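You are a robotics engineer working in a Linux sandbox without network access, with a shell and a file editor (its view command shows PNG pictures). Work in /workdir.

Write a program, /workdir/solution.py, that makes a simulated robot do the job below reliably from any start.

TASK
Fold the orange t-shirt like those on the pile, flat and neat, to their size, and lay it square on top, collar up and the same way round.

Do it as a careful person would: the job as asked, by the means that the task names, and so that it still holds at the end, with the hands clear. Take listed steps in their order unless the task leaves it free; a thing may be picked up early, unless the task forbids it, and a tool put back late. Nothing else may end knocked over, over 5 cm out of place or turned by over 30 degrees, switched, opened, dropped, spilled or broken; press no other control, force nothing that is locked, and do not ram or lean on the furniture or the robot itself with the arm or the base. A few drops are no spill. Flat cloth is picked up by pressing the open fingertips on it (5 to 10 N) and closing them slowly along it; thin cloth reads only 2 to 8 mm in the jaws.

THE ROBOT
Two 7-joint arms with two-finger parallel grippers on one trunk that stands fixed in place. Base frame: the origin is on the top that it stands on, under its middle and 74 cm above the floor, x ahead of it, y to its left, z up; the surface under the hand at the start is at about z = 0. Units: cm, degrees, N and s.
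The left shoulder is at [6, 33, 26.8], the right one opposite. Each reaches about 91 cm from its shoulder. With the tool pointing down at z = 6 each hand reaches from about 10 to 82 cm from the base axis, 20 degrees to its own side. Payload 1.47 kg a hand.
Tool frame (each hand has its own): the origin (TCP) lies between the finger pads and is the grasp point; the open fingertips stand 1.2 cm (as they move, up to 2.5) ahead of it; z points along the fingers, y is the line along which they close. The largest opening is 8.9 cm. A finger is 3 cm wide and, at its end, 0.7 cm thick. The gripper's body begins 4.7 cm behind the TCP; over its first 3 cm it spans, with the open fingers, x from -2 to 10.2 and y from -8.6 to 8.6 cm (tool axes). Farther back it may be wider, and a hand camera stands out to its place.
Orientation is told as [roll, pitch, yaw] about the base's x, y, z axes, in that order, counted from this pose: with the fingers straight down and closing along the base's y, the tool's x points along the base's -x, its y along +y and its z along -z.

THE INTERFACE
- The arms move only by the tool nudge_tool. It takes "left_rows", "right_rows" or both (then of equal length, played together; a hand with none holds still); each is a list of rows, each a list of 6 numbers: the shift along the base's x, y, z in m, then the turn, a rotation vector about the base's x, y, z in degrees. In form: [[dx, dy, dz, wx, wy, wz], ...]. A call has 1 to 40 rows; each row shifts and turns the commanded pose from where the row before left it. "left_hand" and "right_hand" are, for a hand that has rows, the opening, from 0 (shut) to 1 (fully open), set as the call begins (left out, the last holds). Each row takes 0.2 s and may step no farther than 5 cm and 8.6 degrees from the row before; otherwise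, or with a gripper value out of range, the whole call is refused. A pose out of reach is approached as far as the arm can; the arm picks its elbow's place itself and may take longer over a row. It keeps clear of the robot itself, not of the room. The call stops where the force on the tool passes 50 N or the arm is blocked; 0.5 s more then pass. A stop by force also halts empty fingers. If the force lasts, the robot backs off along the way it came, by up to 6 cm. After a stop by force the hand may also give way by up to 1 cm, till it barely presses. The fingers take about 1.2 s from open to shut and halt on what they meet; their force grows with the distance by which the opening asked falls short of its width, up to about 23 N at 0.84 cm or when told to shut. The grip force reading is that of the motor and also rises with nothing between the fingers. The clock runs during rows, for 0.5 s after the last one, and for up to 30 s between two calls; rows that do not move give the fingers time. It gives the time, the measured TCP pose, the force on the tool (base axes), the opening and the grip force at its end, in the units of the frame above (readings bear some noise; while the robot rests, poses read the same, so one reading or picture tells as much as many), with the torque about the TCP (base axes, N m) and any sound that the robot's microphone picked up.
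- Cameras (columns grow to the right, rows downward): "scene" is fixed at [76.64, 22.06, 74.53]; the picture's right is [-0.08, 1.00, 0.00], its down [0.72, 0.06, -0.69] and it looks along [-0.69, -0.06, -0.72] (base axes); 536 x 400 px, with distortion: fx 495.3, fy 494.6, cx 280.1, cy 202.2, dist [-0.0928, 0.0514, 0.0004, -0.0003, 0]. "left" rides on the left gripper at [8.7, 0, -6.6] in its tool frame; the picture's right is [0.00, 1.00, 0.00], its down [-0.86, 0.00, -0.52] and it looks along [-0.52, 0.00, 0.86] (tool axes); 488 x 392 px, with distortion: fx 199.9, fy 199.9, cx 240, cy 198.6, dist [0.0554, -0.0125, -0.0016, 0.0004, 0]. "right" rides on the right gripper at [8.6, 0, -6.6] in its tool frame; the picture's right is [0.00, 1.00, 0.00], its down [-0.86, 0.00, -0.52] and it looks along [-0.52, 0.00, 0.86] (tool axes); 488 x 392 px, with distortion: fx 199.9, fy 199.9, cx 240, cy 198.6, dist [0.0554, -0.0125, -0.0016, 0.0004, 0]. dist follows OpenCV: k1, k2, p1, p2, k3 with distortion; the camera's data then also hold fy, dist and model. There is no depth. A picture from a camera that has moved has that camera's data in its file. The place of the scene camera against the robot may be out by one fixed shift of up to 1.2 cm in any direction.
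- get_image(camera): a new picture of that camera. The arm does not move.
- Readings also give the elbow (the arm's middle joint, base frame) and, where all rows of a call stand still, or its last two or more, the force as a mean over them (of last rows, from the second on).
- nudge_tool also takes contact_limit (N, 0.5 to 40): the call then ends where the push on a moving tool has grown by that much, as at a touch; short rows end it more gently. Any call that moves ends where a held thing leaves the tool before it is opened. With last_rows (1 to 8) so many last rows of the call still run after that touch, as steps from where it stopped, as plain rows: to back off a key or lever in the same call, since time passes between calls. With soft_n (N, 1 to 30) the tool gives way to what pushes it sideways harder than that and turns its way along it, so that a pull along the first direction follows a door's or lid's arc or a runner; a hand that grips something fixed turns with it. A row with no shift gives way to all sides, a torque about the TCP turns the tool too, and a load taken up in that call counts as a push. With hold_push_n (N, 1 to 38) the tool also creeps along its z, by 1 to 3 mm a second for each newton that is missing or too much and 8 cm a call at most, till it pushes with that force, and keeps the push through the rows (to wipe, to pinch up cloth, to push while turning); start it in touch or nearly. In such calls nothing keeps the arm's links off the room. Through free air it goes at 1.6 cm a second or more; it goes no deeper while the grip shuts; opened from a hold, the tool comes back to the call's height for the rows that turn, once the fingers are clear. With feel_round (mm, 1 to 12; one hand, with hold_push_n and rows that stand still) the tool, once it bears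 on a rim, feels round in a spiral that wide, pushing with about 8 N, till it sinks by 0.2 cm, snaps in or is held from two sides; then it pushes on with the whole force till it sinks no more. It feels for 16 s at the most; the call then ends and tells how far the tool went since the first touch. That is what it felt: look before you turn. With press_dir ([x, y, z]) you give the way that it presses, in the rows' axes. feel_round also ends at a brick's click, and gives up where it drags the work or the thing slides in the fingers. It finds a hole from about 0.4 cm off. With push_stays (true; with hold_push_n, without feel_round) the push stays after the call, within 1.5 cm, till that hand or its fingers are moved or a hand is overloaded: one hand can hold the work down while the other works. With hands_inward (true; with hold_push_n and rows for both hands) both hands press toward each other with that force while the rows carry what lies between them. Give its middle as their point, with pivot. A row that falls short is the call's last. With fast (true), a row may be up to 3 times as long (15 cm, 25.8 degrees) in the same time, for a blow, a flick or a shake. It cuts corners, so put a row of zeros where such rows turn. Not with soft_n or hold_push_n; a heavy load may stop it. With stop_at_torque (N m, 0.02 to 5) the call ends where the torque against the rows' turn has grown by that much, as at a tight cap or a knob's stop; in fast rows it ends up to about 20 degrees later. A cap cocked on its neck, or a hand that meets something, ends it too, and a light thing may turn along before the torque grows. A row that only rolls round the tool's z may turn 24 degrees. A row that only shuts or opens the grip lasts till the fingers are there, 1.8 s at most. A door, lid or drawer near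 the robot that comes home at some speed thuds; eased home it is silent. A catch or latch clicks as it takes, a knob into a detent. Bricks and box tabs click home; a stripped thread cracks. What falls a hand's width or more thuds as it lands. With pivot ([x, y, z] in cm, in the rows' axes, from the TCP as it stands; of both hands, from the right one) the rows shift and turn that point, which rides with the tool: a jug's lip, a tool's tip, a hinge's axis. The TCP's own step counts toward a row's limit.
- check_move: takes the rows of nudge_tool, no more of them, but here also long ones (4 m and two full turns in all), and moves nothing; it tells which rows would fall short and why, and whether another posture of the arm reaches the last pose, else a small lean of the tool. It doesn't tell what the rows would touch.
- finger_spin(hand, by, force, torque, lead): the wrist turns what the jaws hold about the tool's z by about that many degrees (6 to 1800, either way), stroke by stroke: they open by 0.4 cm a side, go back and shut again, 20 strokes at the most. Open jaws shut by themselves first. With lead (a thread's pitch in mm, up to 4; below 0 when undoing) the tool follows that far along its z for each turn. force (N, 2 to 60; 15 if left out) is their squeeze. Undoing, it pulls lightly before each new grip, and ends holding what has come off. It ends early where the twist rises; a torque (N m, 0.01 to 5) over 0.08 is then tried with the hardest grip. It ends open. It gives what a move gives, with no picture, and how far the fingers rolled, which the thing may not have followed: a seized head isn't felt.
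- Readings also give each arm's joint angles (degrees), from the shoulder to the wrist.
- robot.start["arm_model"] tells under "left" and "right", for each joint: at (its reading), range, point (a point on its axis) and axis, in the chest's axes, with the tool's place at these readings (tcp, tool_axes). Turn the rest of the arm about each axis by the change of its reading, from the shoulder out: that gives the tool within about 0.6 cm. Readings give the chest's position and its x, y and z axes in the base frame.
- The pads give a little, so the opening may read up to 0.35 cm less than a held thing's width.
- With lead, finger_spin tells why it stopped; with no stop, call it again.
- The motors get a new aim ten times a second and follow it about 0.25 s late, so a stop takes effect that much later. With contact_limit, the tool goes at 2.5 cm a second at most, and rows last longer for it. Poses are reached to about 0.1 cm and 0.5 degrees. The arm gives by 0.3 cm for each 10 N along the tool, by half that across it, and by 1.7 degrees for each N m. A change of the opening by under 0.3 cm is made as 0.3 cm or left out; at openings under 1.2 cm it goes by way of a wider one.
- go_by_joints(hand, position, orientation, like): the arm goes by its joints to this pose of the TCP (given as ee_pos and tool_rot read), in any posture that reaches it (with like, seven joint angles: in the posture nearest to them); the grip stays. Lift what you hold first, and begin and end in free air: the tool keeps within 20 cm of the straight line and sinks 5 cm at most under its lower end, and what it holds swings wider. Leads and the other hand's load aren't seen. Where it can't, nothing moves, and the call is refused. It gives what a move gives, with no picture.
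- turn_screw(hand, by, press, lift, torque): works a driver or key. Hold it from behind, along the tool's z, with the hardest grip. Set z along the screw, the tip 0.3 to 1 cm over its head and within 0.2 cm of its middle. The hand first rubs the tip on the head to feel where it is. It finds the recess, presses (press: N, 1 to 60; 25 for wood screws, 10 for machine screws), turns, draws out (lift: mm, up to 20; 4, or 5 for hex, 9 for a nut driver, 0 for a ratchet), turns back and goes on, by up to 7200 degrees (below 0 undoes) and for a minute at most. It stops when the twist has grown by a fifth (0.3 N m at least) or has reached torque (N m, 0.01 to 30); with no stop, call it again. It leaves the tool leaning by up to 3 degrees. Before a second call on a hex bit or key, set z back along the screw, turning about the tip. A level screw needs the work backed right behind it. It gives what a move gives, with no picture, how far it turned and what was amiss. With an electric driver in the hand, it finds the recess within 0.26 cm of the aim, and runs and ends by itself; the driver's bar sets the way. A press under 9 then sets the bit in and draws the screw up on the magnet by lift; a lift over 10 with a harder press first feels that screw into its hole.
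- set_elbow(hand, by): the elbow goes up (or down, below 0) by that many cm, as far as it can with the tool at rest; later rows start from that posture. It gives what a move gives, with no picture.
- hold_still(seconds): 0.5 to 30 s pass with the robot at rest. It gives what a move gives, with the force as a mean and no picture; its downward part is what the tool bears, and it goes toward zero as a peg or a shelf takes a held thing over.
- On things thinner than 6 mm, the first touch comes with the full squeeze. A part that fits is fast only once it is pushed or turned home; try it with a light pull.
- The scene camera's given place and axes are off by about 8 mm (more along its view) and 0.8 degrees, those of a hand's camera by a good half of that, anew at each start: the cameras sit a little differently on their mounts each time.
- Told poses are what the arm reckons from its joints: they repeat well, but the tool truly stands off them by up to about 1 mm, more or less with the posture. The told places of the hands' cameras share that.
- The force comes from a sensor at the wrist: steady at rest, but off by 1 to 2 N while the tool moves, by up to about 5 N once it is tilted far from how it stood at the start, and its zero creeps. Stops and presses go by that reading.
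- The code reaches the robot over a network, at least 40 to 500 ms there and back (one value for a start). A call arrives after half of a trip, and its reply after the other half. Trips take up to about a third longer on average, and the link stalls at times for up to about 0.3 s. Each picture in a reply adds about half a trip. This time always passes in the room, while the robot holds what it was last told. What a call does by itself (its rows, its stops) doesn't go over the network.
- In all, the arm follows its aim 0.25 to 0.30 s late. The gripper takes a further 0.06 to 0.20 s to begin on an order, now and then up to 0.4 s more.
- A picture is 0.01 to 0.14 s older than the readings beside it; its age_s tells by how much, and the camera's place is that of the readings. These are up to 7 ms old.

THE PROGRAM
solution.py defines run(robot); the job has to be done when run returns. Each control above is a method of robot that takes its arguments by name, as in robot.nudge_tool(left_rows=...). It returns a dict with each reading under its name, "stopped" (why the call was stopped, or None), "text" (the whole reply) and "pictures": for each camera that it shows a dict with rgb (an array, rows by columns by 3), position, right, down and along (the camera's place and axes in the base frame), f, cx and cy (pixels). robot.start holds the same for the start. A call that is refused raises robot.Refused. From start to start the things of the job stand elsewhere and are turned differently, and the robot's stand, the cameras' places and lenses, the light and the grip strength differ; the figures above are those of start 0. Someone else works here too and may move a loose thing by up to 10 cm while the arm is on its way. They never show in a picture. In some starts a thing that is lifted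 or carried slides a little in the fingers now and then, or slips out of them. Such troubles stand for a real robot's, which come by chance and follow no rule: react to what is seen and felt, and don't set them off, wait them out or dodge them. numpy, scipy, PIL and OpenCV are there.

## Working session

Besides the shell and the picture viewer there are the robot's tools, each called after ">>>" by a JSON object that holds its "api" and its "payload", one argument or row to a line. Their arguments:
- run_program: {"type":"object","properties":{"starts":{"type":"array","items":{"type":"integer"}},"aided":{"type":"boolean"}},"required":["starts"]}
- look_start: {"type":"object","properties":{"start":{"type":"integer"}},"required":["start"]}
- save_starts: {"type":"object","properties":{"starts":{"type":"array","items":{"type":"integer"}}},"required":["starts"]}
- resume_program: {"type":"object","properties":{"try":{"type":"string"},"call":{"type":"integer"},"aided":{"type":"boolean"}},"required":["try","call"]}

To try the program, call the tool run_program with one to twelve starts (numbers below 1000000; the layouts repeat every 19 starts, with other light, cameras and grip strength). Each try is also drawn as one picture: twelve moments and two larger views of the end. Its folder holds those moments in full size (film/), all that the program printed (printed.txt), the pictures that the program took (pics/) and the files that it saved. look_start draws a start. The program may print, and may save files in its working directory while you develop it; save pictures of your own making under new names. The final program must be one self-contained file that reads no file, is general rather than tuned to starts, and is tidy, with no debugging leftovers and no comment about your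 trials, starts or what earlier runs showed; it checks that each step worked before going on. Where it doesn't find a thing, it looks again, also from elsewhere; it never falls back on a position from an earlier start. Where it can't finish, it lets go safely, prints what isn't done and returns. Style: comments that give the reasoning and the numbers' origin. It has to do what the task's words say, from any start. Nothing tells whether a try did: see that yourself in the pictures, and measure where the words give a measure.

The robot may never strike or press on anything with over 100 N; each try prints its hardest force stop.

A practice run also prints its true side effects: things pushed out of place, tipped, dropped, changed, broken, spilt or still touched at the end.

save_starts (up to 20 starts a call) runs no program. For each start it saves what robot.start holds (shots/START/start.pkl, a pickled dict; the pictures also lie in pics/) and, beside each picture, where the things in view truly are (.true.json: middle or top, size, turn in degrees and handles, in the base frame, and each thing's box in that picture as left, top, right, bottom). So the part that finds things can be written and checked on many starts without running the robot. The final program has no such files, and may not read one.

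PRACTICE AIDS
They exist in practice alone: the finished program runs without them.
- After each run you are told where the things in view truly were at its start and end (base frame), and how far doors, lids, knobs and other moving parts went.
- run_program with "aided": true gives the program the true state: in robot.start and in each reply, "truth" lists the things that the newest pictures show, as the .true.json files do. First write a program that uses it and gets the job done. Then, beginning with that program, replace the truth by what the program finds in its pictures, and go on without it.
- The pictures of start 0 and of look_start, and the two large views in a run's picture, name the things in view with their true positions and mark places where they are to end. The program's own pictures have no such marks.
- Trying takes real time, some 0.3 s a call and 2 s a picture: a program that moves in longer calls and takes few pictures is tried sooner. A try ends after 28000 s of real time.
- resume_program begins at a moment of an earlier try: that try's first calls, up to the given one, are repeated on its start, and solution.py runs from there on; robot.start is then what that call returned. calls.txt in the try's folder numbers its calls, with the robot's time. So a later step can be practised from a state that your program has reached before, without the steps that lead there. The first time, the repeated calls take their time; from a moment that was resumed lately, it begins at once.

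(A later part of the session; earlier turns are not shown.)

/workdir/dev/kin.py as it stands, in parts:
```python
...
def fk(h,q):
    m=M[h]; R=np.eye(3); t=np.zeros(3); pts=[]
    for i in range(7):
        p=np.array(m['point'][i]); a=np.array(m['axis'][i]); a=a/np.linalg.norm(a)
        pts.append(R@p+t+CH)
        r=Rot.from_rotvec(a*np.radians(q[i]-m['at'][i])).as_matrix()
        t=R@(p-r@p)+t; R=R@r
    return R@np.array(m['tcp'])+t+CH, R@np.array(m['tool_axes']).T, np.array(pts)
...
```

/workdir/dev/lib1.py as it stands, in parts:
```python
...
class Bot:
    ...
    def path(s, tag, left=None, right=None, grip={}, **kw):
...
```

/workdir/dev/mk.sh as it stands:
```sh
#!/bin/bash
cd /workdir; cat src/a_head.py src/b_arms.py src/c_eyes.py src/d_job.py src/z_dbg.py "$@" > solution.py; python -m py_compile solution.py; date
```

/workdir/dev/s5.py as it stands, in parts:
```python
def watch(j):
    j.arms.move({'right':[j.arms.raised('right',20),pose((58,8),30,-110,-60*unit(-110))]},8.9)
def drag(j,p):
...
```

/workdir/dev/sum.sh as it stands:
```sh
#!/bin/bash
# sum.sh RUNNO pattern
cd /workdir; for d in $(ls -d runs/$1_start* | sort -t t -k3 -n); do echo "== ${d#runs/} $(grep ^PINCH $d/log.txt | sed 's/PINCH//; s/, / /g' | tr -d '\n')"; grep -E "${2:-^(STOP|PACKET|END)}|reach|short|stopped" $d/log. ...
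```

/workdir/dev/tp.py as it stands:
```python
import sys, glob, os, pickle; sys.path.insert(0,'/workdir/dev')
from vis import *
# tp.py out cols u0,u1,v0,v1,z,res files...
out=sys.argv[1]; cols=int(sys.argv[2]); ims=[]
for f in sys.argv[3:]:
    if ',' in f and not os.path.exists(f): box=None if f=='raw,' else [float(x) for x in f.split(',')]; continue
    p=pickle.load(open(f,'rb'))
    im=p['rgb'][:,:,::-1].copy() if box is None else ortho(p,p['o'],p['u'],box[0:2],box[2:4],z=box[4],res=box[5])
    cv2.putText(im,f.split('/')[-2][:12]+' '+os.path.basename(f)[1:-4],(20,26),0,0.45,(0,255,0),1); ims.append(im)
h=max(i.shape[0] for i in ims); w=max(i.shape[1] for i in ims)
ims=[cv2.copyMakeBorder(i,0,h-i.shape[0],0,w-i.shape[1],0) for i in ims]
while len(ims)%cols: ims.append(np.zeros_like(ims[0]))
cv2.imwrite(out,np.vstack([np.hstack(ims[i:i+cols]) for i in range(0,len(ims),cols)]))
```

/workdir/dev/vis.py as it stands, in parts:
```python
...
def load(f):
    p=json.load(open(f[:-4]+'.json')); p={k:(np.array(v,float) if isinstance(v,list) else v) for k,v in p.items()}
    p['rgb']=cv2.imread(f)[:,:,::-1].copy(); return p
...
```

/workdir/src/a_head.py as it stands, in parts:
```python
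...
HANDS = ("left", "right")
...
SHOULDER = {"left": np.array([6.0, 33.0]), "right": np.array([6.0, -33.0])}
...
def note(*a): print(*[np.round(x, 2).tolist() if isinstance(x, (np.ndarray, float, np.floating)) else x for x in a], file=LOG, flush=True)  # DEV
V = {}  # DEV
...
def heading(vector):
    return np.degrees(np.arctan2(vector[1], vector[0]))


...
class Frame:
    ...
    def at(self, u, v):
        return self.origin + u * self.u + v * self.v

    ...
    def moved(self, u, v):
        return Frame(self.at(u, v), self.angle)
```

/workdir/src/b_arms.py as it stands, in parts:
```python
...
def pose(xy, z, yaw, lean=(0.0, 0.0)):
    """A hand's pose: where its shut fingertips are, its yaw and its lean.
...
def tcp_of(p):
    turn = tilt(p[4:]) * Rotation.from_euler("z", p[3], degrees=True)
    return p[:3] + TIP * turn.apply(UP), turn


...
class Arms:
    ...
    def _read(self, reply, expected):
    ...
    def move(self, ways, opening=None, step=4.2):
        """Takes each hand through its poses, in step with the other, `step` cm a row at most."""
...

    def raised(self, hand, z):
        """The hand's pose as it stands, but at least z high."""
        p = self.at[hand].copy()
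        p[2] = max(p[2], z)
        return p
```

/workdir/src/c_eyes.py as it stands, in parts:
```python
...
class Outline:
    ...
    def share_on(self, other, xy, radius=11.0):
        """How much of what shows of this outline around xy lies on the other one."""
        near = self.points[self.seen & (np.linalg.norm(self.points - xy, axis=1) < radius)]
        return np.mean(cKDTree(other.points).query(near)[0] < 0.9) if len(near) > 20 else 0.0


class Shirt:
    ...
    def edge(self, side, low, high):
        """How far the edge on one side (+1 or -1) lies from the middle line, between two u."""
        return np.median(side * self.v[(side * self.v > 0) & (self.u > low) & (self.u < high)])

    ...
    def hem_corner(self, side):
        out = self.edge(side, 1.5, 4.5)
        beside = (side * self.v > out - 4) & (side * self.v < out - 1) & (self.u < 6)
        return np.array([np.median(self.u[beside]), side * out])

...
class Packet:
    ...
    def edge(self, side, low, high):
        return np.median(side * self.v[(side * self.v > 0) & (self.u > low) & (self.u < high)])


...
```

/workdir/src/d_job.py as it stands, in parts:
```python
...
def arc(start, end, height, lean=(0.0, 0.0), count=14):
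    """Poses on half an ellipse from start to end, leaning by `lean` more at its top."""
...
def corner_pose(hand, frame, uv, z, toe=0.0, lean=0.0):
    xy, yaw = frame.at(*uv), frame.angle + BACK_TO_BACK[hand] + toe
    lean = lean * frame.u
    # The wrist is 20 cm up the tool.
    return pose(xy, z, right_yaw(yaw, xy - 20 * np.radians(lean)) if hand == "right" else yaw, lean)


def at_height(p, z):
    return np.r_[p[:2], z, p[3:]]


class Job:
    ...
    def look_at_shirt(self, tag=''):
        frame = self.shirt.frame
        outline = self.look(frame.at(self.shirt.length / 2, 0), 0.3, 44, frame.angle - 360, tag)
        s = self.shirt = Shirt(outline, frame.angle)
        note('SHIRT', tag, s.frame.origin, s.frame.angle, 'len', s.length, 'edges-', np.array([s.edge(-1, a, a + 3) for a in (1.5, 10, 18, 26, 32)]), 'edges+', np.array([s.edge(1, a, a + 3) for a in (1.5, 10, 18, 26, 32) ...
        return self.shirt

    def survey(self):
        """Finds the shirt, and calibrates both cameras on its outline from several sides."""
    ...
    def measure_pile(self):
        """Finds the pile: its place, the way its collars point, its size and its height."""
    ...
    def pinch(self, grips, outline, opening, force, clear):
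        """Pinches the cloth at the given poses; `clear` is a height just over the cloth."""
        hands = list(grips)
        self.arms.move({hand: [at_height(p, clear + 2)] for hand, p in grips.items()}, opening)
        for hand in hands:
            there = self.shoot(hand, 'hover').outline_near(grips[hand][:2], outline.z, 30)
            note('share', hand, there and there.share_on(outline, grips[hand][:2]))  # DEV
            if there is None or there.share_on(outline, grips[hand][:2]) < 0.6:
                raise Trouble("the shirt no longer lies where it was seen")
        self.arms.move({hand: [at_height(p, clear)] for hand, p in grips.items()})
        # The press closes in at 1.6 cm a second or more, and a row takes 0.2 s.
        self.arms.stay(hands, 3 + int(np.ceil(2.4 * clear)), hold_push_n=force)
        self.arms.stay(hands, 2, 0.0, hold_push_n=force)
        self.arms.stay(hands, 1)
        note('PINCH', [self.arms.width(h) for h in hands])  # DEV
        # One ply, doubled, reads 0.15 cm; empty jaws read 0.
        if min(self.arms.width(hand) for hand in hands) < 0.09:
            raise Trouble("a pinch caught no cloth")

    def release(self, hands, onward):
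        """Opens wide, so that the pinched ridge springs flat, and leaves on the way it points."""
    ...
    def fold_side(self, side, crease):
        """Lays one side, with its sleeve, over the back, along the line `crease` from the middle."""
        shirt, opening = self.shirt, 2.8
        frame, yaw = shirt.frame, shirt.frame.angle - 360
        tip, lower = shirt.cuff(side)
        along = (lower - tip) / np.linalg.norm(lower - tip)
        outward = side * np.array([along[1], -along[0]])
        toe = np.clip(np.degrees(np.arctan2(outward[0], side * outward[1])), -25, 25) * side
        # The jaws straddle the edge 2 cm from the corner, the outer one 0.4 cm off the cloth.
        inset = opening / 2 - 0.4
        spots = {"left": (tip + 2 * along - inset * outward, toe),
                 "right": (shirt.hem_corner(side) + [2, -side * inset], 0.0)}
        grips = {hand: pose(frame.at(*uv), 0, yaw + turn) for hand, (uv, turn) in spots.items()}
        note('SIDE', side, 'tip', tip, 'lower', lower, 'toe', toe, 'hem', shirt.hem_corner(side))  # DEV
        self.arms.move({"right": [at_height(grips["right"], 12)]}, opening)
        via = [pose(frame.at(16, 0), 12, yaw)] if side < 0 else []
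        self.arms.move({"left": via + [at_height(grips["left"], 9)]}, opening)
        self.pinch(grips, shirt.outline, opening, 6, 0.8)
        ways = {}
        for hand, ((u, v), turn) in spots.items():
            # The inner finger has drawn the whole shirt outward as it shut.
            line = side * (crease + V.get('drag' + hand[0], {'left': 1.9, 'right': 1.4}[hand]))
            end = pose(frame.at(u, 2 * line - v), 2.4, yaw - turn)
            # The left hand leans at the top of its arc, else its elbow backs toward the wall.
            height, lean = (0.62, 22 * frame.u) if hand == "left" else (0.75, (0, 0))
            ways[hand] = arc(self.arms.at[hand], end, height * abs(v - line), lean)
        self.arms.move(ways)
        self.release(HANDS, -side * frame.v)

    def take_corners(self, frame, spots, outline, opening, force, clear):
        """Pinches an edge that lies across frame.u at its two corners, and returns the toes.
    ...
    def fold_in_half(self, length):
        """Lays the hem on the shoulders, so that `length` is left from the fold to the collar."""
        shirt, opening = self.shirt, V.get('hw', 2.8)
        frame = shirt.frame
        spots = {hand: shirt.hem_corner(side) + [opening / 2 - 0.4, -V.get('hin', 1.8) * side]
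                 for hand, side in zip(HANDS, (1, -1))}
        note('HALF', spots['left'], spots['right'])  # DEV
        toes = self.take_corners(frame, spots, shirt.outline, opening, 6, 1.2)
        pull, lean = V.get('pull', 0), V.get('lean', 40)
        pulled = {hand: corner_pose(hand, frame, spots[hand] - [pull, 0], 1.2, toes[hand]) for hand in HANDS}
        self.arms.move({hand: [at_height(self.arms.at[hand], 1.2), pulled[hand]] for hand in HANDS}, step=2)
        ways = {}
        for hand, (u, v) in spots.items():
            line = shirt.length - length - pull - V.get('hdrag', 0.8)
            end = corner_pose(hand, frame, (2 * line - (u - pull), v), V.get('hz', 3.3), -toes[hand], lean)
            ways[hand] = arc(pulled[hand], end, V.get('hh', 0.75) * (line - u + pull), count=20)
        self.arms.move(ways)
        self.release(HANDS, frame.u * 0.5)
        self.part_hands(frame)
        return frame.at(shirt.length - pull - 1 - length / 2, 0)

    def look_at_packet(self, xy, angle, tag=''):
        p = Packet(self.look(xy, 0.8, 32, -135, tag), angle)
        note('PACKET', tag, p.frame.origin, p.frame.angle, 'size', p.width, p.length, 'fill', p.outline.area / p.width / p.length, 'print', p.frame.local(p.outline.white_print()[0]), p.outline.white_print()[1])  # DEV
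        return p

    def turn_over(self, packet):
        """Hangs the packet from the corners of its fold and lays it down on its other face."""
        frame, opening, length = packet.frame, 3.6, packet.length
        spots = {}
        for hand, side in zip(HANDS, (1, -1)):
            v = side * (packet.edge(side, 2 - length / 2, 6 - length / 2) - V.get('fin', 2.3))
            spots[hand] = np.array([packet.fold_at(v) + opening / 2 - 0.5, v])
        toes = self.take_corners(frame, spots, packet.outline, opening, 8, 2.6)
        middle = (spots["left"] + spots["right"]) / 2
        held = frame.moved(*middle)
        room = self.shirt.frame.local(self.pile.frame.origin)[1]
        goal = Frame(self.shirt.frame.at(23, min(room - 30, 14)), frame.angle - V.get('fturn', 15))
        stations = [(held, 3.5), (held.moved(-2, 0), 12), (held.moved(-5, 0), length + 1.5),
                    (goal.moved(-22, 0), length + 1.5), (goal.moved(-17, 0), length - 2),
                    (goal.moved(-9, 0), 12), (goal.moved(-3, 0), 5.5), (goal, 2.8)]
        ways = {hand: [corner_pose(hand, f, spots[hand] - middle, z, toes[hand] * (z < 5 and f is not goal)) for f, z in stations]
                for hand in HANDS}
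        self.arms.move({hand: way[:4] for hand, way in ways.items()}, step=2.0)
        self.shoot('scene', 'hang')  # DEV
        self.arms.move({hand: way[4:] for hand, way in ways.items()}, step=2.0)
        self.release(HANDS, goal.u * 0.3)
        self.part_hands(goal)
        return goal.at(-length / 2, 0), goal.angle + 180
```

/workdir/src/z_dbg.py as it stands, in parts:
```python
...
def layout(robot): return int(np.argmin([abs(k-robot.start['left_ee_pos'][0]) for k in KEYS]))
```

View /workdir/runs/017_start0/film.png

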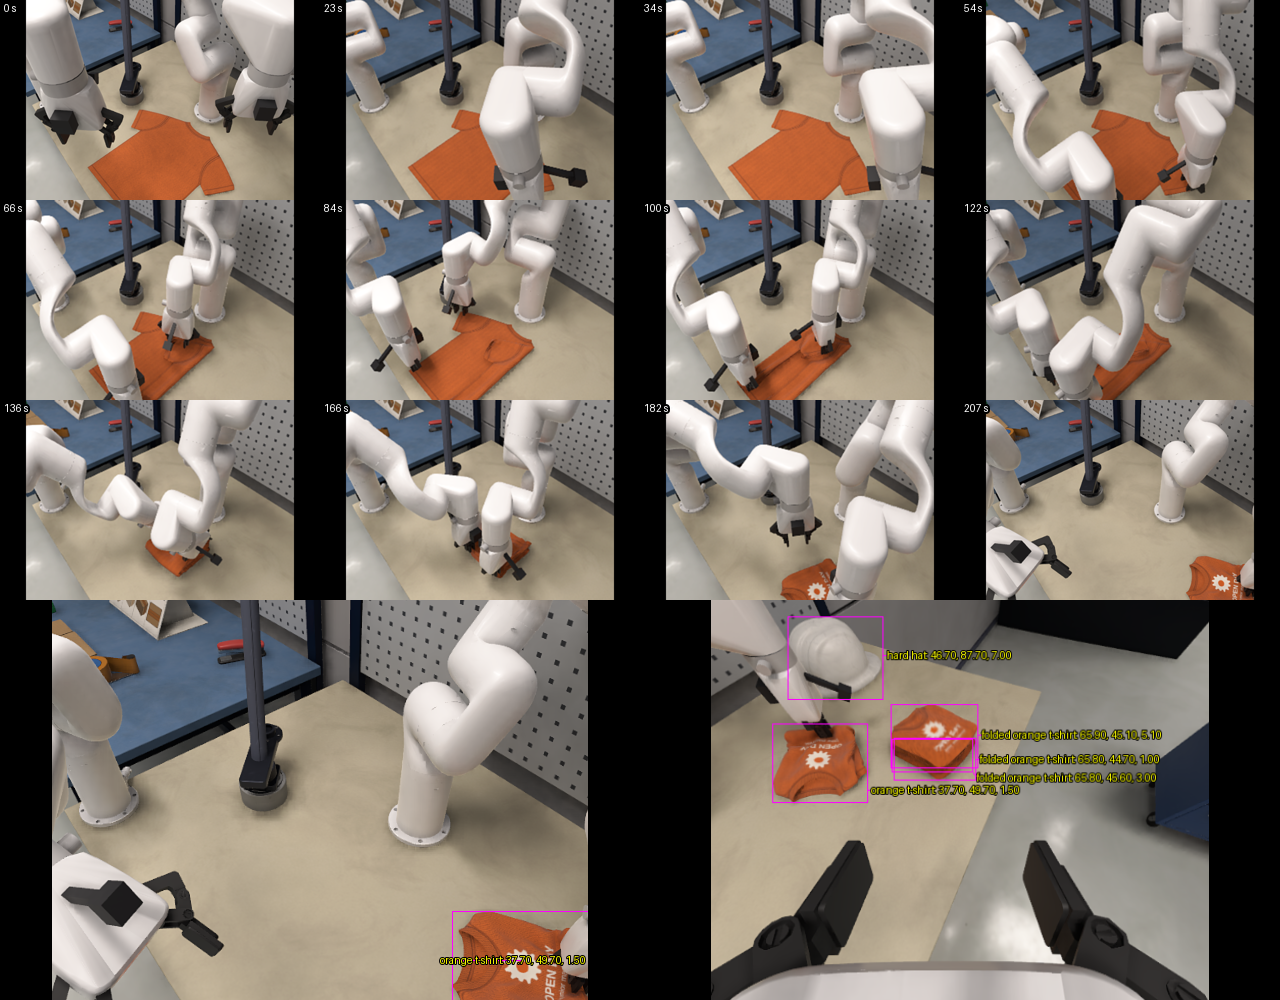

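```bash
cd /workdir && cat > dev/elb.py <<'E'
import sys,re,ast; sys.path.insert(0,'/workdir/dev')
from kin import *
def swivel(h,q):
    t,R,p=fk(h,q); s,e,w=p[0],p[3],p[4]; n=(w-s)/np.linalg.norm(w-s); up=np.array([0,0,1.])-n[2]*n; up/=np.linalg.norm(up); side=np.cross(up,n)
    return np.degrees(np.arctan2((e-s)@side,(e-s)@up)),e
if __name__=='__main__':
  for l in open(sys.argv[1]):
    if l.startswith('['): head=l.split(' ')[0]
    m=re.match(r'\s+(l) (\[.*?\]).* q (\[.*\])',l)
    if m:
        q=ast.literal_eval(m.group(3)); sw,e=swivel('left',q)
        print(head,np.round(ast.literal_eval(m.group(2))).astype(int).tolist(),q,'sw',round(sw),'b',round((e[1]-e[0])/2**.5))
E
python dev/elb.py runs/016_start0/log.txt | awk 'NR%2==0' | cut -c1-110 | tail -32; python dev/elb.py runs/017_start0/log.txt | cut -c1-110
```

```text
[10] [53, 30, 21, -90, 0, 15] [-24, 2, 36, 114, -17, 67, 108] sw 1 b 14
[14] [38, 19, 23, -150, 13, 7] [1, -36, 26, 145, 3, 59, 52] sw -20 b 27
[18] [52, 40, 21, -90, 0, 15] [-22, -1, 21, 118, -16, 63, 96] sw 0 b 16
[22] [52, 44, 20, -91, 0, 0] [-31, 1, 17, 116, 0, 62, 76] sw 0 b 16
[27] [38, 37, 3, -247, 0, 0] [-18, -6, 11, 157, 2, 28, -75] sw -1 b 17
[31] [39, 37, 0, -247, 0, 0] [-18, 0, 11, 157, 0, 22, -74] sw 0 b 16
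[33] [39, 37, 0, -247, 0, 0] [-18, 0, 11, 158, 0, 21, -74] sw 0 b 16
[35] [24, 21, 2, -197, 0, 0] [13, -32, 31, 178, 29, 34, -1] sw -16 b 28
[37] [52, 44, 20, -197, 0, 0] [-14, 0, 1, 116, 0, 62, -30] sw 0 b 16
[42] [11, 6, 3, -196, 0, 0] [27, -28, 62, 165, 44, 37, 32] sw -25 b 29
[46] [11, 6, 0, -196, 0, 0] [19, -20, 72, 165, 43, 28, 33] sw -19 b 25
[48] [11, 6, 0, -196, 0, 0] [19, -20, 72, 165, 43, 28, 33] sw -19 b 25
[50] [25, 22, 2, -246, 0, 0] [14, -30, 21, 178, 20, 32, -50] sw -11 b 27
[52] [52, 44, 20, -225, 0, 0] [-14, 1, 1, 116, 0, 63, -58] sw 0 b 16
[57] [50, 8, 3, -131, 0, 0] [15, 21, 14, 119, -8, 39, 84] sw 5 b 5
[61] [50, 8, 0, -131, 0, 0] [16, 25, 13, 119, -9, 35, 85] sw 5 b 4
[63] [50, 8, 0, -131, 0, 0] [16, 25, 13, 119, -9, 35, 85] sw 5 b 4
[65] [24, 30, 3, -131, -30, 26] [10, 1, 12, 151, -12, 66, 81] sw 0 b 14
[67] [23, 31, 5, -131, -30, 26] [10, -4, 12, 153, -11, 69, 79] sw -1 b 16
[69] [52, 44, 20, -131, 0, 0] [1, 0, -15, 116, 0, 62, 35] sw 0 b 16
[74] [35, 21, 5, -130, 0, 0] [16, -13, 7, 160, 3, 32, 70] sw -2 b 20
[78] [35, 21, 1, -130, 0, 0] [15, -4, 7, 161, 1, 23, 72] sw -1 b 16
[80] [35, 21, 1, -130, 0, 0] [15, -4, 7, 161, 1, 23, 72] sw -1 b 16
[83] [39, 28, 3, -155, 0, 0] [77, -14, -73, 155, -26, 31, 52] sw 13 b 21
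[85] [39, 29, 5, -155, 0, 0] [68, -20, -65, 155, -31, 38, 55] sw 18 b 25
[87] [52, 44, 20, -155, 0, 0] [83, -17, -90, 115, -18, 65, 25] sw 19 b 23
[92] [33, 28, 5, -157, 0, 0] [53, -29, -48, 165, -34, 40, 58] sw 22 b 30
[95] [33, 28, 0, -158, 1, 0] [57, -16, -55, 167, -32, 24, 56] sw 13 b 23
[97] [33, 27, 0, -157, 0, 0] [58, -15, -55, 167, -32, 24, 56] sw 12 b 23
[4] [40, 27, 11, -130, 0, 0] [11, -16, 0, 150, 0, 46, 60] sw 0 b 22
[5] [35, 21, 5, -130, 0, 0] [16, -13, 7, 160, 3, 32, 70] sw -2 b 20
[8] [35, 21, 3, -130, 0, 0] [16, -8, 7, 161, 2, 27, 70] sw -1 b 18
[9] [35, 21, 1, -130, 0, 0] [15, -4, 7, 161, 1, 23, 71] sw -1 b 16
[10] [35, 21, 1, -130, 0, 0] [15, -4, 7, 161, 1, 23, 71] sw -1 b 16
[11] [35, 21, 1, -130, 0, 0] [15, -4, 7, 161, 1, 23, 71] sw -1 b 16
[12] [56, 14, 21, -145, 0, 0] [14, 12, 7, 100, -1, 66, 57] sw 2 b 9
[14] [43, 31, 3, -145, 0, 0] [-82, 19, 81, 146, -33, 35, 61] sw 19 b 21
[15] [43, 31, 3, -145, 0, 0] [-82, 19, 81, 146, -33, 35, 61] sw 19 b 21
[16] [43, 32, 5, -145, 0, 0] [-95, 20, 94, 147, -32, 39, 60] sw 20 b 23
[17] [52, 29, 13, -145, 0, 0] [-70, 19, 79, 123, -23, 55, 57] sw 20 b 19
[18] [52, 44, 20, -145, 0, 0] [-97, 20, 91, 115, -22, 66, 38] sw 23 b 24
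[22] [38, 30, 8, -150, 0, 0] [-120, 30, 122, 155, -35, 47, 62] sw 27 b 30
[23] [38, 30, 5, -150, 0, 0] [-114, 23, 114, 156, -34, 39, 60] sw 21 b 26
[25] [38, 30, 3, -150, 0, 0] [-111, 17, 110, 158, -32, 32, 58] sw 16 b 23
[26] [38, 30, 0, -150, 0, 0] [-99, 10, 98, 159, -24, 24, 52] sw 10 b 20
[27] [38, 30, 0, -149, 1, 0] [-99, 10, 99, 159, -25, 23, 53] sw 10 b 20
[28] [38, 30, 0, -149, 1, 0] [-99, 10, 99, 159, -25, 23, 53] sw 10 b 20
[29] [40, 56, 2, -188, 0, 1] [-109, 31, 74, 138, -48, 43, -6] sw 30 b 32
```

```bash
cd /workdir && python dev/tp.py tmp/a.png 3 -3,32,-8,27,1.2,0.07 runs/017_start0/*top4.pkl raw, runs/017_start0/*_hang.pkl runs/016_start7/*_hang.pkl
```

```text
(no output)
```

View /workdir/tmp/a.png

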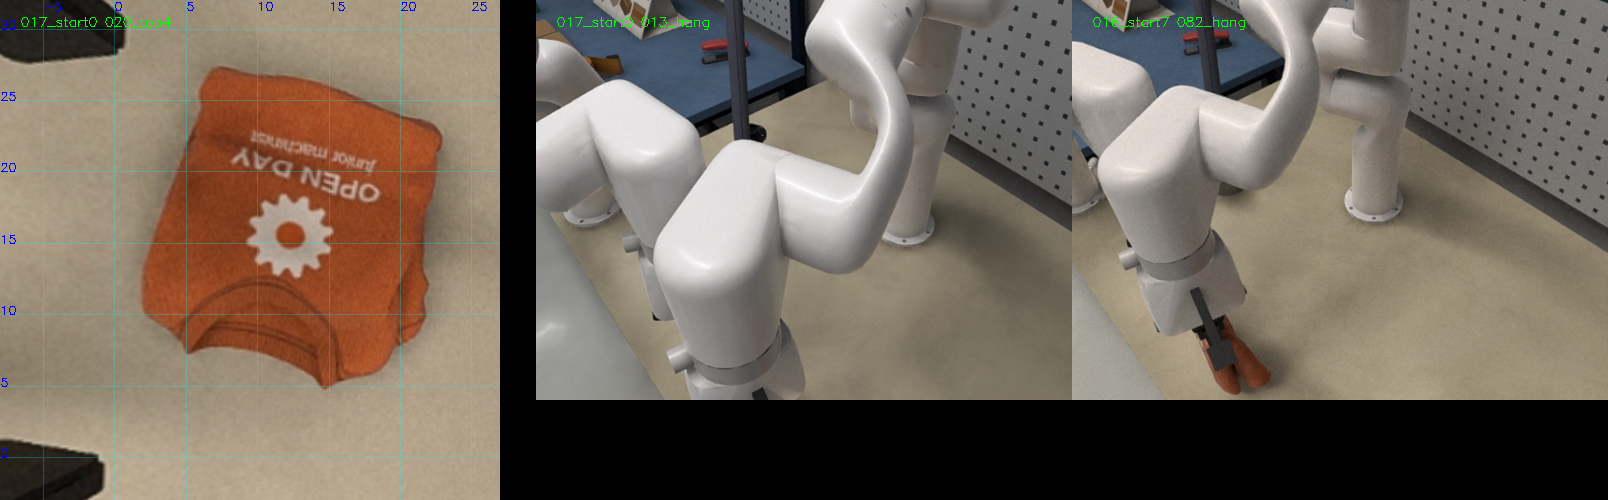

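```bash
cd /workdir && cat > dev/tr.py <<'E'
import sys,pickle,numpy as np
for f in sys.argv[1:]:
    p=pickle.load(open(f,'rb')); T=[t for t in (p['truth'] or []) if t['name']=='orange t-shirt']
    if not T: print(f,'none'); continue
    t=T[0]; u=p['u']; v=np.array([u[1],-u[0]]); L=lambda c:[round(float(x),1) for x in ((np.array(c[:2])-p['o'])@u,(np.array(c[:2])-p['o'])@v,c[2])]
    print(f[5:-4],'hem',*[L(c) for c in t['own_corners'][:2]],'cuff',*[L(c) for c in t['own_corners'][2:]],'neck',L(t['neck']),'top',t['top_z'],'open',t['lies_open'])
E
python dev/tr.py runs/016_start*/*top[234].pkl runs/017_start0/*top4.pkl runs/013*/*top3.pkl
```

```text
016_start0/p054_top2 hem [-0.2, 3.4, 1.6] [-0.0, -3.0, 1.6] cuff [29.7, 4.2, 1.9] [28.1, -3.5, 1.2] neck [37.7, 0.2, 0.2] top 2.4 open 0.56
016_start0/p071_top3 hem [38.3, 3.7, 0.2] [37.6, -4.7, 0.4] cuff [28.6, 4.8, 1.2] [26.9, -3.1, 1.1] neck [36.4, 0.7, 0.2] top 4.1 open 0.28
016_start0/p089_top4 hem [8.6, 11.4, 0.5] [14.9, -1.0, 0.4] cuff [15.8, 8.9, 0.5] [19.0, 3.5, 1.6] neck [10.2, 2.2, 0.2] top 4.2 open 0.3
016_start1/p054_top2 hem [0.0, 3.5, 1.6] [-0.0, -3.5, 1.2] cuff [28.6, 5.0, 1.8] [27.8, -3.4, 1.1] neck [37.9, -0.0, 0.2] top 2.7 open 0.56
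016_start1/p071_top3 hem [38.7, 4.9, 0.5] [37.9, -5.4, 0.3] cuff [28.1, 5.2, 1.0] [26.9, -3.0, 0.9] neck [36.8, 0.2, 0.2] top 3.9 open 0.28
016_start3/p054_top2 hem [-0.3, 4.0, 1.4] [-0.4, -2.6, 1.6] cuff [29.2, 4.0, 1.7] [28.7, -3.4, 1.7] neck [37.6, 0.1, 0.2] top 2.7 open 0.56
016_start3/p071_top3 hem [34.2, 3.8, 0.3] [33.7, -5.0, 0.3] cuff [24.4, 4.7, 0.9] [23.7, -3.1, 1.4] neck [32.5, 0.7, 0.2] top 3.6 open 0.28
016_start7/p054_top2 hem [-0.2, 3.4, 1.5] [-0.3, -2.6, 1.5] cuff [29.4, 2.8, 2.9] [28.6, -4.3, 1.3] neck [37.4, -0.2, 0.2] top 3.1 open 0.57
016_start7/p071_top3 hem [38.8, 3.4, 0.2] [38.5, -5.6, 0.2] cuff [28.4, 3.3, 2.5] [27.7, -3.8, 1.1] neck [36.4, 0.6, 0.2] top 4.0 open 0.29
016_start7/p089_top4 hem [9.6, 10.3, 0.4] [16.4, -3.5, 0.4] cuff [18.1, 8.5, 0.5] [18.0, 3.5, 1.8] neck [10.3, 2.4, 0.2] top 4.3 open 0.3
017_start0/p020_top4 hem [7.9, 20.0, 0.7] [10.9, 5.1, 0.5] cuff [14.4, 15.4, 0.6] [16.3, 9.4, 1.4] neck [7.3, 10.0, 0.2] top 4.1 open 0.3
013_start11/p072_top3 hem [33.7, 4.4, 0.2] [32.2, -3.9, 0.2] cuff [21.0, 3.0, 1.6] [20.9, -4.1, 1.1] neck [29.8, -0.1, 0.2] top 3.4 open 0.29
013_start7/p072_top3 hem [33.6, 4.7, 0.2] [33.1, -5.8, 0.2] cuff [20.9, 4.5, 1.4] [20.4, -3.3, 1.2] neck [29.5, 0.4, 0.2] top 3.2 open 0.32
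013_start9/p074_top3 hem [38.7, 4.3, 0.2] [38.5, -5.3, 0.2] cuff [24.0, 4.1, 1.5] [23.9, -2.9, 1.2] neck [32.6, 0.1, 0.2] top 4.1 open 0.32
```

```bash
cd /workdir && python - <<'E'
s=open('src/b_arms.py').read()
s=s.replace('''    def raised(self, hand, z):''','''    def right_left_elbow(self):
        """Brings the left elbow back over its arm; dodging the other arm swings it to the wall."""
        p = self.at["left"]
        arm = heading(p[:2] - SHOULDER["left"])
        place, turn = tcp_of(p)
        self._read(self.robot.go_by_joints(
            hand="left", position=place.tolist(), orientation=turn.as_euler("xyz", degrees=True).tolist(),
            like=[-arm, 0, 0, 116, 0, 62, p[3] - arm + 180]), self.at)
        self.n += 1; note(f'[{self.n}] elbow', self.reply['time_s'], self.reply['left_joint angles'], self.reply['stopped'])  # DEV

    def raised(self, hand, z):''')
open('src/b_arms.py','w').write(s)
s=open('src/d_job.py').read()
s=s.replace("line = side * (crease + V.get('drag' + hand[0], {'left': 1.9, 'right': 1.4}[hand]))","line = side * (crease + V.get('drag' + hand[0], {'left': 1.9, 'right': 0.9}[hand]))")
s=s.replace("V.get('hdrag', 0.8)","V.get('hdrag', 1.9)")
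a=s.index('        stations = [(held, 3.5)'); b=s.index('        ways = {hand: [corner_pose')
s=s[:a]+'''        apex = length + V.get('apex', 1.5)
        if V.get('apex', 1.5) > 0:
            stations = [(held, 3.5), (held.moved(-2, 0), 12), (held.moved(-5, 0), apex),
                        (goal.moved(-22, 0), apex), (goal.moved(-17, 0), length - 2),
                        (goal.moved(-9, 0), 12), (goal.moved(-3, 0), 5.5), (goal, 2.8)]
        else:
            stations = [(held, 3.5), (held.moved(-6, 0), 7), (goal.moved(-33, 0), 11), (goal.moved(-29, 0), apex - 1),
                        (goal.moved(-22, 0), apex), (goal.moved(-15, 0), apex), (goal.moved(-9, 0), min(apex, 13)), (goal.moved(-3, 0), 6), (goal, 2.8)]
'''+s[b:]
s=s.replace("V.get('fturn', 15)","V.get('fturn', 0)")
s=s.replace('''    def look_at_packet(''','''    def pull_back(self):
        shirt, opening = self.shirt, 2.8
        frame = shirt.frame
        pull = next(d for d in np.arange(0, 12, 0.5)
                    if np.linalg.norm(frame.at(shirt.length - 2.5 - d + 1.2, 7) - SHOULDER["left"]) > 22)
        note('PULL', pull)
        spots = {hand: shirt.hem_corner(side) + [opening / 2 - 0.4, -1.8 * side] for hand, side in zip(HANDS, (1, -1))}
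        toes = self.take_corners(frame, spots, shirt.outline, opening, 6, 1.2)
        pulled = {hand: corner_pose(hand, frame, spots[hand] - [pull - 1.2, 0], 1.0, toes[hand]) for hand in HANDS}
        self.arms.move({hand: [at_height(self.arms.at[hand], 1.0), pulled[hand]] for hand in HANDS}, step=2)
        self.release(HANDS, -frame.u * 0.3)
        self.arms.move({hand: [pose(self.arms.at[hand][:2] + 5 * side * frame.v, 13, self.arms.at[hand][3] - 20 * (side < 0))] for hand, side in zip(HANDS, (1, -1))})
        self.shirt.frame = frame.moved(-pull, 0)

    def fold_collar(self, length):
        shirt, opening = self.shirt, 2.8
        frame, spots = shirt.frame, {}
        for hand, side in zip(HANDS, (1, -1)):
            v = side * (shirt.edge(side, shirt.length - 7, shirt.length - 4) - 1.6)
            near = (abs(shirt.v - v) < 1.2) & (shirt.u > shirt.length - 6)
            spots[hand] = np.array([np.median(shirt.u[near]) - opening / 2 + 0.5, v])
        note('COLLAR', spots['left'], spots['right'])
        toes = self.take_corners(frame, spots, shirt.outline, opening, 6, 1.5)
        ways, lean = {}, V.get('clean', 30)
        for hand, (u, v) in spots.items():
            line = shirt.length - length + V.get('cdrag', 1.9)
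            end = corner_pose(hand, frame, (2 * line - u, v), V.get('hz', 2.5), 0, lean)
            ways[hand] = arc(self.arms.at[hand], end, V.get('ch', 0.75) * (u - line), 10 * frame.u, count=20)
        self.arms.move(ways)
        self.release(HANDS, -frame.u * 0.8)
        self.arms.move({hand: [pose(self.arms.at[hand][:2] + 5 * side * frame.v, 13, self.arms.at[hand][3] - 20 * (side < 0))] for hand, side in zip(HANDS, (1, -1))})
        return frame.at(shirt.length - length * 1.5 + 1, 0), frame.angle + 180

    def look_at_packet(''')
s=s.replace("there.share_on(outline, grips[hand][:2]) < 0.6","there.share_on(outline, grips[hand][:2]) < 0.4")
open('src/d_job.py','w').write(s)
s=open('dev/s5.py').read()
s=s.replace("    watch(j)\n    a.move({'left':[at","    watch(j); a.right_left_elbow()\n    a.move({'left':[at")
open('dev/s5.py','w').write(s)
E
cat > tmp/r.py <<'E'
def run(robot):
    V.update({0:dict(m='a',zc=5),1:dict(m='a',apex=-3,zc=3.5),2:dict(m='c',zc=7),3:dict(m='c',ch=0.45,zc=5,zt=5),4:dict(m='a',apex=-6,zc=7,zt=5),5:dict(m='c',ch=0.95,zc=3.5),
              6:dict(m='a',apex=-3,zc=5,d=15),7:dict(m='c',zc=5,d=9)}.get(layout(robot),{}))
    j=Job(robot)
    try:
        j.survey(); j.F0=j.shirt.frame; j.measure_pile()
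        W=j.pile.width+0.3
        for side in (1,-1):
            j.look_at_shirt('top%d'%(side<0)); j.fold_side(side,W/2)
        s=j.look_at_shirt('top2')
        if V['m']=='a':
            p=j.look_at_packet(j.fold_in_half(20.6),s.frame.angle,'top3')
            p=j.look_at_packet(*j.turn_over(p),'top4')
        else:
            j.pull_back(); j.look_at_shirt('top3')
            p=j.look_at_packet(*j.fold_collar(20.6),'top4')
        drag(j,p)
    except Trouble as e: print('STOP',e); note('STOP',e)
E
dev/mk.sh dev/s5.py tmp/r.py
```

```text
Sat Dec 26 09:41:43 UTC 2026
```

>>> {"api": "run_program", "payload": {
  "starts": [0,1,2,3,4,5,6,7],
  "aided": true
}}

```text
start 0: the program ran to its end; ended at 234 s after 112 calls; force stops 0; side effects: none; picture: runs/018_start0/film.png
truly, at the start (base frame, cm): orange t-shirt middle [30.0, 15.9, 0.2], its own corners (two of the hem, then the upper outer ends) [[55.3, 13.5, 0.2], [35.2, -8.9, 0.3], [7.1, 5.6, 0.3], [37.8, 39.8, 0.3]], the middle of its top edge [16.6, 28.0, 0.2], 100% lying open; folded orange t-shirt middle [65.9, 45.1, 5.1], turned 34.0 degrees; folded orange t-shirt middle [65.8, 45.6, 3.0], turned 35.0 degrees; folded orange t-shirt middle [65.8, 44.7, 1.0], turned 33.0 degrees
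truly, at the end (base frame, cm): orange t-shirt middle [66.7, 44.4, 7.6], its own corners (two of the hem, then the upper outer ends) [[57.1, 47.6, 6.2], [67.8, 55.3, 6.8], [61.9, 45.6, 8.4], [66.9, 48.9, 7.6]], the middle of its top edge [59.1, 51.3, 6.5], 27% lying open; folded orange t-shirt middle [66.8, 43.7, 5.1], turned 37.0 degrees; folded orange t-shirt middle [65.9, 45.6, 3.0], turned 35.0 degrees; folded orange t-shirt middle [65.8, 44.7, 1.0], turned 33.0 degrees

start 1: the program ran to its end; ended at 191 s after 99 calls; force stops 0; side effects: od tee is still touched; picture: runs/018_start1/film.png
truly, at the start (base frame, cm): orange t-shirt middle [30.2, 14.2, 0.2], its own corners (two of the hem, then the upper outer ends) [[55.7, 13.8, 0.2], [37.4, -10.2, 0.3], [8.2, 2.1, 0.3], [36.2, 38.7, 0.3]], the middle of its top edge [15.9, 25.2, 0.2], 100% lying open; folded orange t-shirt middle [66.7, 46.0, 5.1], turned 20.0 degrees; folded orange t-shirt middle [67.0, 46.4, 3.0], turned 21.0 degrees; folded orange t-shirt middle [66.7, 45.6, 1.0], turned 18.0 degrees; hard hat middle [46.6, 87.7, 7.0], turned 125.0 degrees
truly, at the end (base frame, cm): orange t-shirt middle [60.5, 70.2, 1.4], its own corners (two of the hem, then the upper outer ends) [[57.3, 61.1, 0.4], [51.9, 77.1, 2.5], [59.5, 67.0, 0.5], [57.4, 72.1, 2.1]], the middle of its top edge [49.6, 64.9, 0.2], 32% lying open; hard hat middle [46.6, 87.7, 7.0], turned 125.0 degrees; folded orange t-shirt middle [67.0, 46.4, 3.0], turned 21.0 degrees; folded orange t-shirt middle [66.7, 46.0, 5.1], turned 20.0 degrees; folded orange t-shirt middle [66.7, 45.6, 1.0], turned 18.0 degrees
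STOP the left hand fell short of its aim

start 2: the program ran to its end; ended at 235 s after 109 calls; force stops 0; side effects: none; picture: runs/018_start2/film.png
truly, at the start (base frame, cm): orange t-shirt middle [30.4, 15.2, 0.2], its own corners (two of the hem, then the upper outer ends) [[55.8, 13.8, 0.2], [36.6, -9.4, 0.3], [7.9, 3.9, 0.3], [37.2, 39.4, 0.3]], the middle of its top edge [16.5, 26.7, 0.2], 100% lying open; folded orange t-shirt middle [63.5, 45.0, 5.1], turned 43.0 degrees; folded orange t-shirt middle [63.2, 45.7, 3.0], turned 44.0 degrees; folded orange t-shirt middle [63.2, 44.8, 1.0], turned 42.0 degrees
truly, at the end (base frame, cm): orange t-shirt middle [56.7, 46.0, 5.7], its own corners (two of the hem, then the upper outer ends) [[43.6, 41.1, 0.9], [40.4, 48.8, 1.3], [51.4, 50.0, 4.8], [61.3, 46.5, 10.5]], the middle of its top edge [69.7, 46.9, 6.3], 38% lying open; folded orange t-shirt middle [64.0, 44.4, 5.1], turned 46.0 degrees; folded orange t-shirt middle [63.3, 45.5, 3.0], turned 45.0 degrees; folded orange t-shirt middle [63.3, 44.7, 1.0], turned 42.0 degrees; hard hat middle [46.7, 87.7, 7.0], turned 125.0 degrees

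start 3: the program ran to its end; ended at 146 s after 71 calls; force stops 0; side effects: none; picture: runs/018_start3/film.png
truly, at the start (base frame, cm): orange t-shirt middle [33.3, 15.7, 0.2], its own corners (two of the hem, then the upper outer ends) [[58.6, 13.3, 0.2], [38.5, -9.2, 0.3], [10.4, 5.3, 0.3], [41.2, 39.6, 0.3]], the middle of its top edge [19.9, 27.8, 0.2], 100% lying open; folded orange t-shirt middle [68.2, 40.9, 5.1], turned 26.0 degrees; folded orange t-shirt middle [68.3, 41.4, 3.0], turned 27.0 degrees; folded orange t-shirt middle [68.1, 40.5, 1.0], turned 25.0 degrees; hard hat middle [46.7, 87.7, 7.0], turned 125.0 degrees
truly, at the end (base frame, cm): orange t-shirt middle [36.5, 13.7, 0.7], its own corners (two of the hem, then the upper outer ends) [[52.9, 3.7, 2.1], [48.8, -1.5, 1.6], [32.5, 22.5, 1.3], [27.1, 17.1, 1.5]], the middle of its top edge [23.3, 25.7, 0.2], 54% lying open; folded orange t-shirt middle [68.2, 40.9, 5.1], turned 26.0 degrees; folded orange t-shirt middle [68.3, 41.4, 3.0], turned 27.0 degrees; folded orange t-shirt middle [68.1, 40.5, 1.0], turned 25.0 degrees
STOP the right hand fell short of its aim

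start 4: the program ran to its end; ended at 216 s after 112 calls; force stops 0; side effects: none; picture: runs/018_start4/film.png
truly, at the start (base frame, cm): orange t-shirt middle [30.1, 12.8, 0.2], its own corners (two of the hem, then the upper outer ends) [[54.5, 5.7, 0.2], [30.6, -12.6, 0.3], [5.7, 6.9, 0.3], [42.3, 34.9, 0.3]], the middle of its top edge [19.2, 27.1, 0.2], 100% lying open; folded orange t-shirt middle [59.7, 40.7, 5.1], turned 19.0 degrees; folded orange t-shirt middle [60.0, 41.0, 3.0], turned 20.0 degrees; folded orange t-shirt middle [59.7, 40.2, 1.0], turned 17.0 degrees
truly, at the end (base frame, cm): orange t-shirt middle [60.9, 39.5, 7.4], its own corners (two of the hem, then the upper outer ends) [[53.9, 46.3, 6.8], [64.2, 48.0, 6.9], [56.9, 41.8, 7.5], [61.3, 43.7, 7.0]], the middle of its top edge [57.9, 49.3, 6.3], 30% lying open; folded orange t-shirt middle [59.9, 40.0, 5.1], turned 19.0 degrees; folded orange t-shirt middle [60.0, 41.0, 3.0], turned 20.0 degrees; folded orange t-shirt middle [59.7, 40.2, 1.0], turned 17.0 degrees; hard hat middle [43.1, 84.2, 7.0], turned 125.0 degrees

start 5: the program ran to its end; ended at 83 s after 41 calls; force stops 0; side effects: none; picture: runs/018_start5/film.png
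truly, at the start (base frame, cm): orange t-shirt middle [33.1, 20.1, 0.2], its own corners (two of the hem, then the upper outer ends) [[58.2, 16.2, 0.2], [36.9, -5.1, 0.3], [9.7, 11.0, 0.3], [42.3, 43.5, 0.3]], the middle of its top edge [20.4, 32.8, 0.2], 100% lying open; folded orange t-shirt middle [61.9, 43.8, 5.1], turned 17.0 degrees; folded orange t-shirt middle [62.2, 44.1, 3.0], turned 18.0 degrees; folded orange t-shirt middle [61.9, 43.3, 1.0], turned 16.0 degrees; hard hat middle [46.7, 87.7, 7.0], turned 125.0 degrees
truly, at the end (base frame, cm): orange t-shirt middle [32.2, 18.6, 0.4], its own corners (two of the hem, then the upper outer ends) [[49.7, 8.0, 1.5], [38.0, -4.5, 0.2], [10.6, 11.6, 0.3], [24.1, 23.8, 1.2]], the middle of its top edge [21.5, 33.3, 0.2], 79% lying open
STOP stopped in row 14 (left hand): the arm was blocked (upper arm on something outside); the commanded pose is now the measured one

start 6: the program ran to its end; ended at 223 s after 99 calls; force stops 0; side effects: od tee is still touched; picture: runs/018_start6/film.png
truly, at the start (base frame, cm): orange t-shirt middle [28.9, 14.2, 0.2], its own corners (two of the hem, then the upper outer ends) [[54.3, 12.1, 0.2], [34.5, -10.6, 0.3], [6.2, 3.4, 0.3], [36.3, 38.2, 0.3]], the middle of its top edge [15.3, 26.0, 0.2], 100% lying open; folded orange t-shirt middle [63.3, 38.9, 5.1], turned 14.0 degrees; folded orange t-shirt middle [63.7, 39.1, 3.0], turned 15.0 degrees; folded orange t-shirt middle [63.2, 38.2, 1.0], turned 13.0 degrees; hard hat middle [46.7, 87.7, 7.0], turned 125.0 degrees
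truly, at the end (base frame, cm): orange t-shirt middle [63.3, 64.9, 1.3], its own corners (two of the hem, then the upper outer ends) [[56.9, 56.7, 0.4], [53.2, 73.3, 0.9], [61.8, 60.9, 1.1], [59.2, 66.8, 1.5]], the middle of its top edge [53.0, 62.8, 0.2], 30% lying open; folded orange t-shirt middle [63.7, 39.1, 3.0], turned 15.0 degrees; folded orange t-shirt middle [63.3, 38.9, 5.1], turned 14.0 degrees; folded orange t-shirt middle [63.2, 38.2, 1.0], turned 13.0 degrees; hard hat middle [46.7, 87.7, 7.0], turned 125.0 degrees
STOP the left hand fell short of its aim

start 7: the program ran to its end; ended at 168 s after 79 calls; force stops 0; side effects: od tee is still touched; picture: runs/018_start7/film.png
truly, at the start (base frame, cm): orange t-shirt middle [31.2, 16.9, 0.2], its own corners (two of the hem, then the upper outer ends) [[56.6, 17.8, 0.2], [39.6, -7.1, 0.3], [9.9, 3.6, 0.3], [35.9, 41.6, 0.3]], the middle of its top edge [16.3, 27.1, 0.2], 100% lying open; folded orange t-shirt middle [63.0, 44.6, 5.1], turned 65.0 degrees; folded orange t-shirt middle [62.4, 44.7, 3.0], turned 66.0 degrees; folded orange t-shirt middle [62.7, 44.0, 1.0], turned 64.0 degrees
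truly, at the end (base frame, cm): orange t-shirt middle [37.2, 13.7, 0.7], its own corners (two of the hem, then the upper outer ends) [[55.1, 5.0, 1.9], [51.8, 0.1, 1.2], [31.0, 20.9, 1.5], [28.7, 15.8, 0.9]], the middle of its top edge [22.8, 23.9, 0.2], 56% lying open; folded orange t-shirt middle [63.0, 44.6, 5.1], turned 65.0 degrees
STOP a pinch caught no cloth
```

```bash
cd /workdir && dev/sum.sh 018 '^(PACKET|END|PULL)' 250; python dev/tr.py runs/018_start*/*top[34].pkl | cut -c1-130; python dev/tp.py tmp/a.png 5 5,42,-16,16,0.8,0.11 runs/018_start{0,1,4,6}/*top3.pkl -12,25,-16,16,1.2,0.11 runs/018_start2/*top4.pkl -5,32,-5,27,1.2,0.11 runs/018_start{0,1,4,6}/*top4.pkl 5,42,-16,16,0.8,0.11 runs/018_start7/*top3.pkl -16,16,-16,16,7.5,0.11 runs/018_start{0,4,2}/*_end.pkl
```

```text
== 018_start0  [0.53 0.4] [0.43 0.26] [0.4 0.36] [0.63 0.69] [0.56]
PACKET top3 [24.19, 20.46] 139.31 size 18.77 19.75 fill 0.9 print [-0.42, 0.16] 0.0
PACKET top4 [43.4, 23.22] 323.0 size 20.34 21.77 fill 0.87 print [-0.45, -1.06] 26.100000381469727
END u -10.85 10.26 v -9.93 8.82
== 018_start1  [0.24 0.36] [0.4 0.28] [0.36 0.2] [0.68 0.64] [0.6]
PACKET top3 [23.94, 18.73] 144.26 size 18.23 19.67 fill 0.92 print [-0.38, 0.06] 0.0
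PACKET top4 [42.52, 22.12] 325.9 size 20.43 21.94 fill 0.85 print [-0.41, -1.51] 25.90999984741211
[99] t=191.2 real=1313 rows=34 open=None {}  left hand out of reach, approached as far as the arm can: row 33 (row 33: the arm is stretched; short by 1.2 cm and 2.0 degrees)
STOP the left hand fell short of its aim
== 018_start2  [0.36 0.24] [0.24 0.27] [0.33 0.36] [0.12 0.24] [0.36]
PULL 7.5
PACKET top4 [42.91, 3.6] 325.79 size 20.13 20.61 fill 0.83 print [0.13, -0.91] 0.0
END u -10.86 18.09 v -14.45 8.16
== 018_start3  [0.4 0.36] [0.33 0.4] [0.43 0.4]
PULL 3.5
[71] t=146.0 real=723 rows=34 open=2.8 {}  right hand out of reach, approached as far as the arm can: row 25 (row 25: the arm would meet the other arm; short by 0.7 cm and 7.0 degrees)
STOP the right hand fell short of its aim
== 018_start4  [0.23 0.36] [0.4 0.4] [0.4 0.32] [0.36 0.71] [0.4]
PACKET top3 [25.73, 18.79] 128.06 size 18.74 19.46 fill 0.92 print [-0.35, -0.04] 0.0
PACKET top4 [41.76, 14.66] 306.32 size 19.36 21.77 fill 0.88 print [-0.47, -0.22] 28.950000762939453
END u -11.56 10.09 v -9.54 10.23
== 018_start5  [0.41 0.37]
[41] t=83.0 real=369 rows=14 open=2.8 {} stopped in row 14 (left hand): the arm was blocked (upper arm on something outside); the commanded pose is now the measured one
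STOP stopped in row 14 (left hand): the arm was blocked (upper arm on something outside); the commanded pose is now the measured one
== 018_start6  [0.36 0.36] [0.23 0.27] [0.36 0.57] [0.61 0.63] [0.4]
PACKET top3 [22.72, 18.83] 140.22 size 18.95 19.45 fill 0.95 print [-0.22, -0.0] 0.0
PACKET top4 [40.44, 18.75] 320.06 size 20.7 21.41 fill 0.84 print [-0.75, -0.97] 26.770000457763672
[99] t=223.1 real=1548 rows=33 open=None {}  left hand out of reach, approached as far as the arm can: row 33 (row 33: the arm is stretched; short by 1.6 cm and 3.0 degrees)
STOP the left hand fell short of its aim
== 018_start7  [0.28 0.35] [0.28 0.32] [0.35 0.24] [0.0 0.21]
PULL 7.5
018_start0/p071_top3 hem [37.4, 3.1, 0.4] [36.4, -5.0, 0.6] cuff [28.3, 3.9, 1.2] [28.0, -3.7, 1.1] neck [36.8, 0.1, 0.2] top 4.0 
018_start0/p089_top4 hem [10.6, 22.9, 0.3] [9.2, 5.5, 0.7] cuff [13.2, 17.7, 1.5] [12.7, 12.1, 1.9] neck [6.1, 16.3, 0.2] top 4.1 
018_start1/p071_top3 hem [37.5, 2.9, 0.5] [36.9, -5.8, 0.5] cuff [28.1, 4.9, 1.3] [26.8, -3.1, 0.8] neck [36.9, 0.4, 0.2] top 3.7 
018_start1/p089_top4 hem [11.6, 21.5, 0.4] [11.4, 4.6, 1.6] cuff [15.6, 17.1, 0.5] [15.4, 11.6, 2.2] neck [5.8, 15.5, 0.2] top 4.7
018_start2/p070_top3 hem [-7.0, 5.0, 1.1] [-7.0, -2.8, -0.8] cuff [21.3, 4.1, 1.6] [20.9, -3.5, 1.1] neck [30.5, 0.1, 0.2] top 2.6
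018_start2/p086_top4 hem [-6.4, 5.0, 1.0] [-6.6, -2.7, 0.0] cuff [3.9, 0.6, 1.2] [3.6, -2.9, 1.9] neck [4.7, -7.8, 2.7] top 6.1 op
018_start3/p070_top3 hem [-2.3, 4.0, 2.1] [-2.7, -2.7, 1.6] cuff [25.4, 4.3, 1.3] [25.8, -3.3, 1.5] neck [34.4, 0.6, 0.2] top 2.7 
018_start4/p071_top3 hem [37.2, 4.3, 0.5] [36.9, -5.4, 0.5] cuff [28.8, 3.8, 1.3] [28.6, -0.8, 1.8] neck [36.7, 0.5, 0.2] top 3.4 
018_start4/p089_top4 hem [8.1, 15.5, 0.4] [9.5, 3.5, 0.5] cuff [13.0, 13.5, 0.8] [12.4, 8.6, 0.8] neck [5.3, 9.7, 0.2] top 3.8 ope
018_start6/p071_top3 hem [37.7, 2.7, 0.2] [38.2, -6.2, 0.2] cuff [28.6, 4.2, 0.9] [27.4, -3.8, 0.9] neck [36.9, 0.2, 0.2] top 3.7 
018_start6/p089_top4 hem [8.4, 18.0, 0.4] [8.8, 1.5, 0.7] cuff [14.1, 15.2, 1.0] [12.5, 9.1, 2.4] neck [5.8, 11.5, 0.2] top 3.9 op
018_start7/p070_top3 hem [-6.7, 4.0, 2.0] [-7.0, -2.1, 0.7] cuff [21.7, 3.0, 1.5] [20.7, -2.4, 0.9] neck [30.2, 1.0, 0.2] top 2.8 
```

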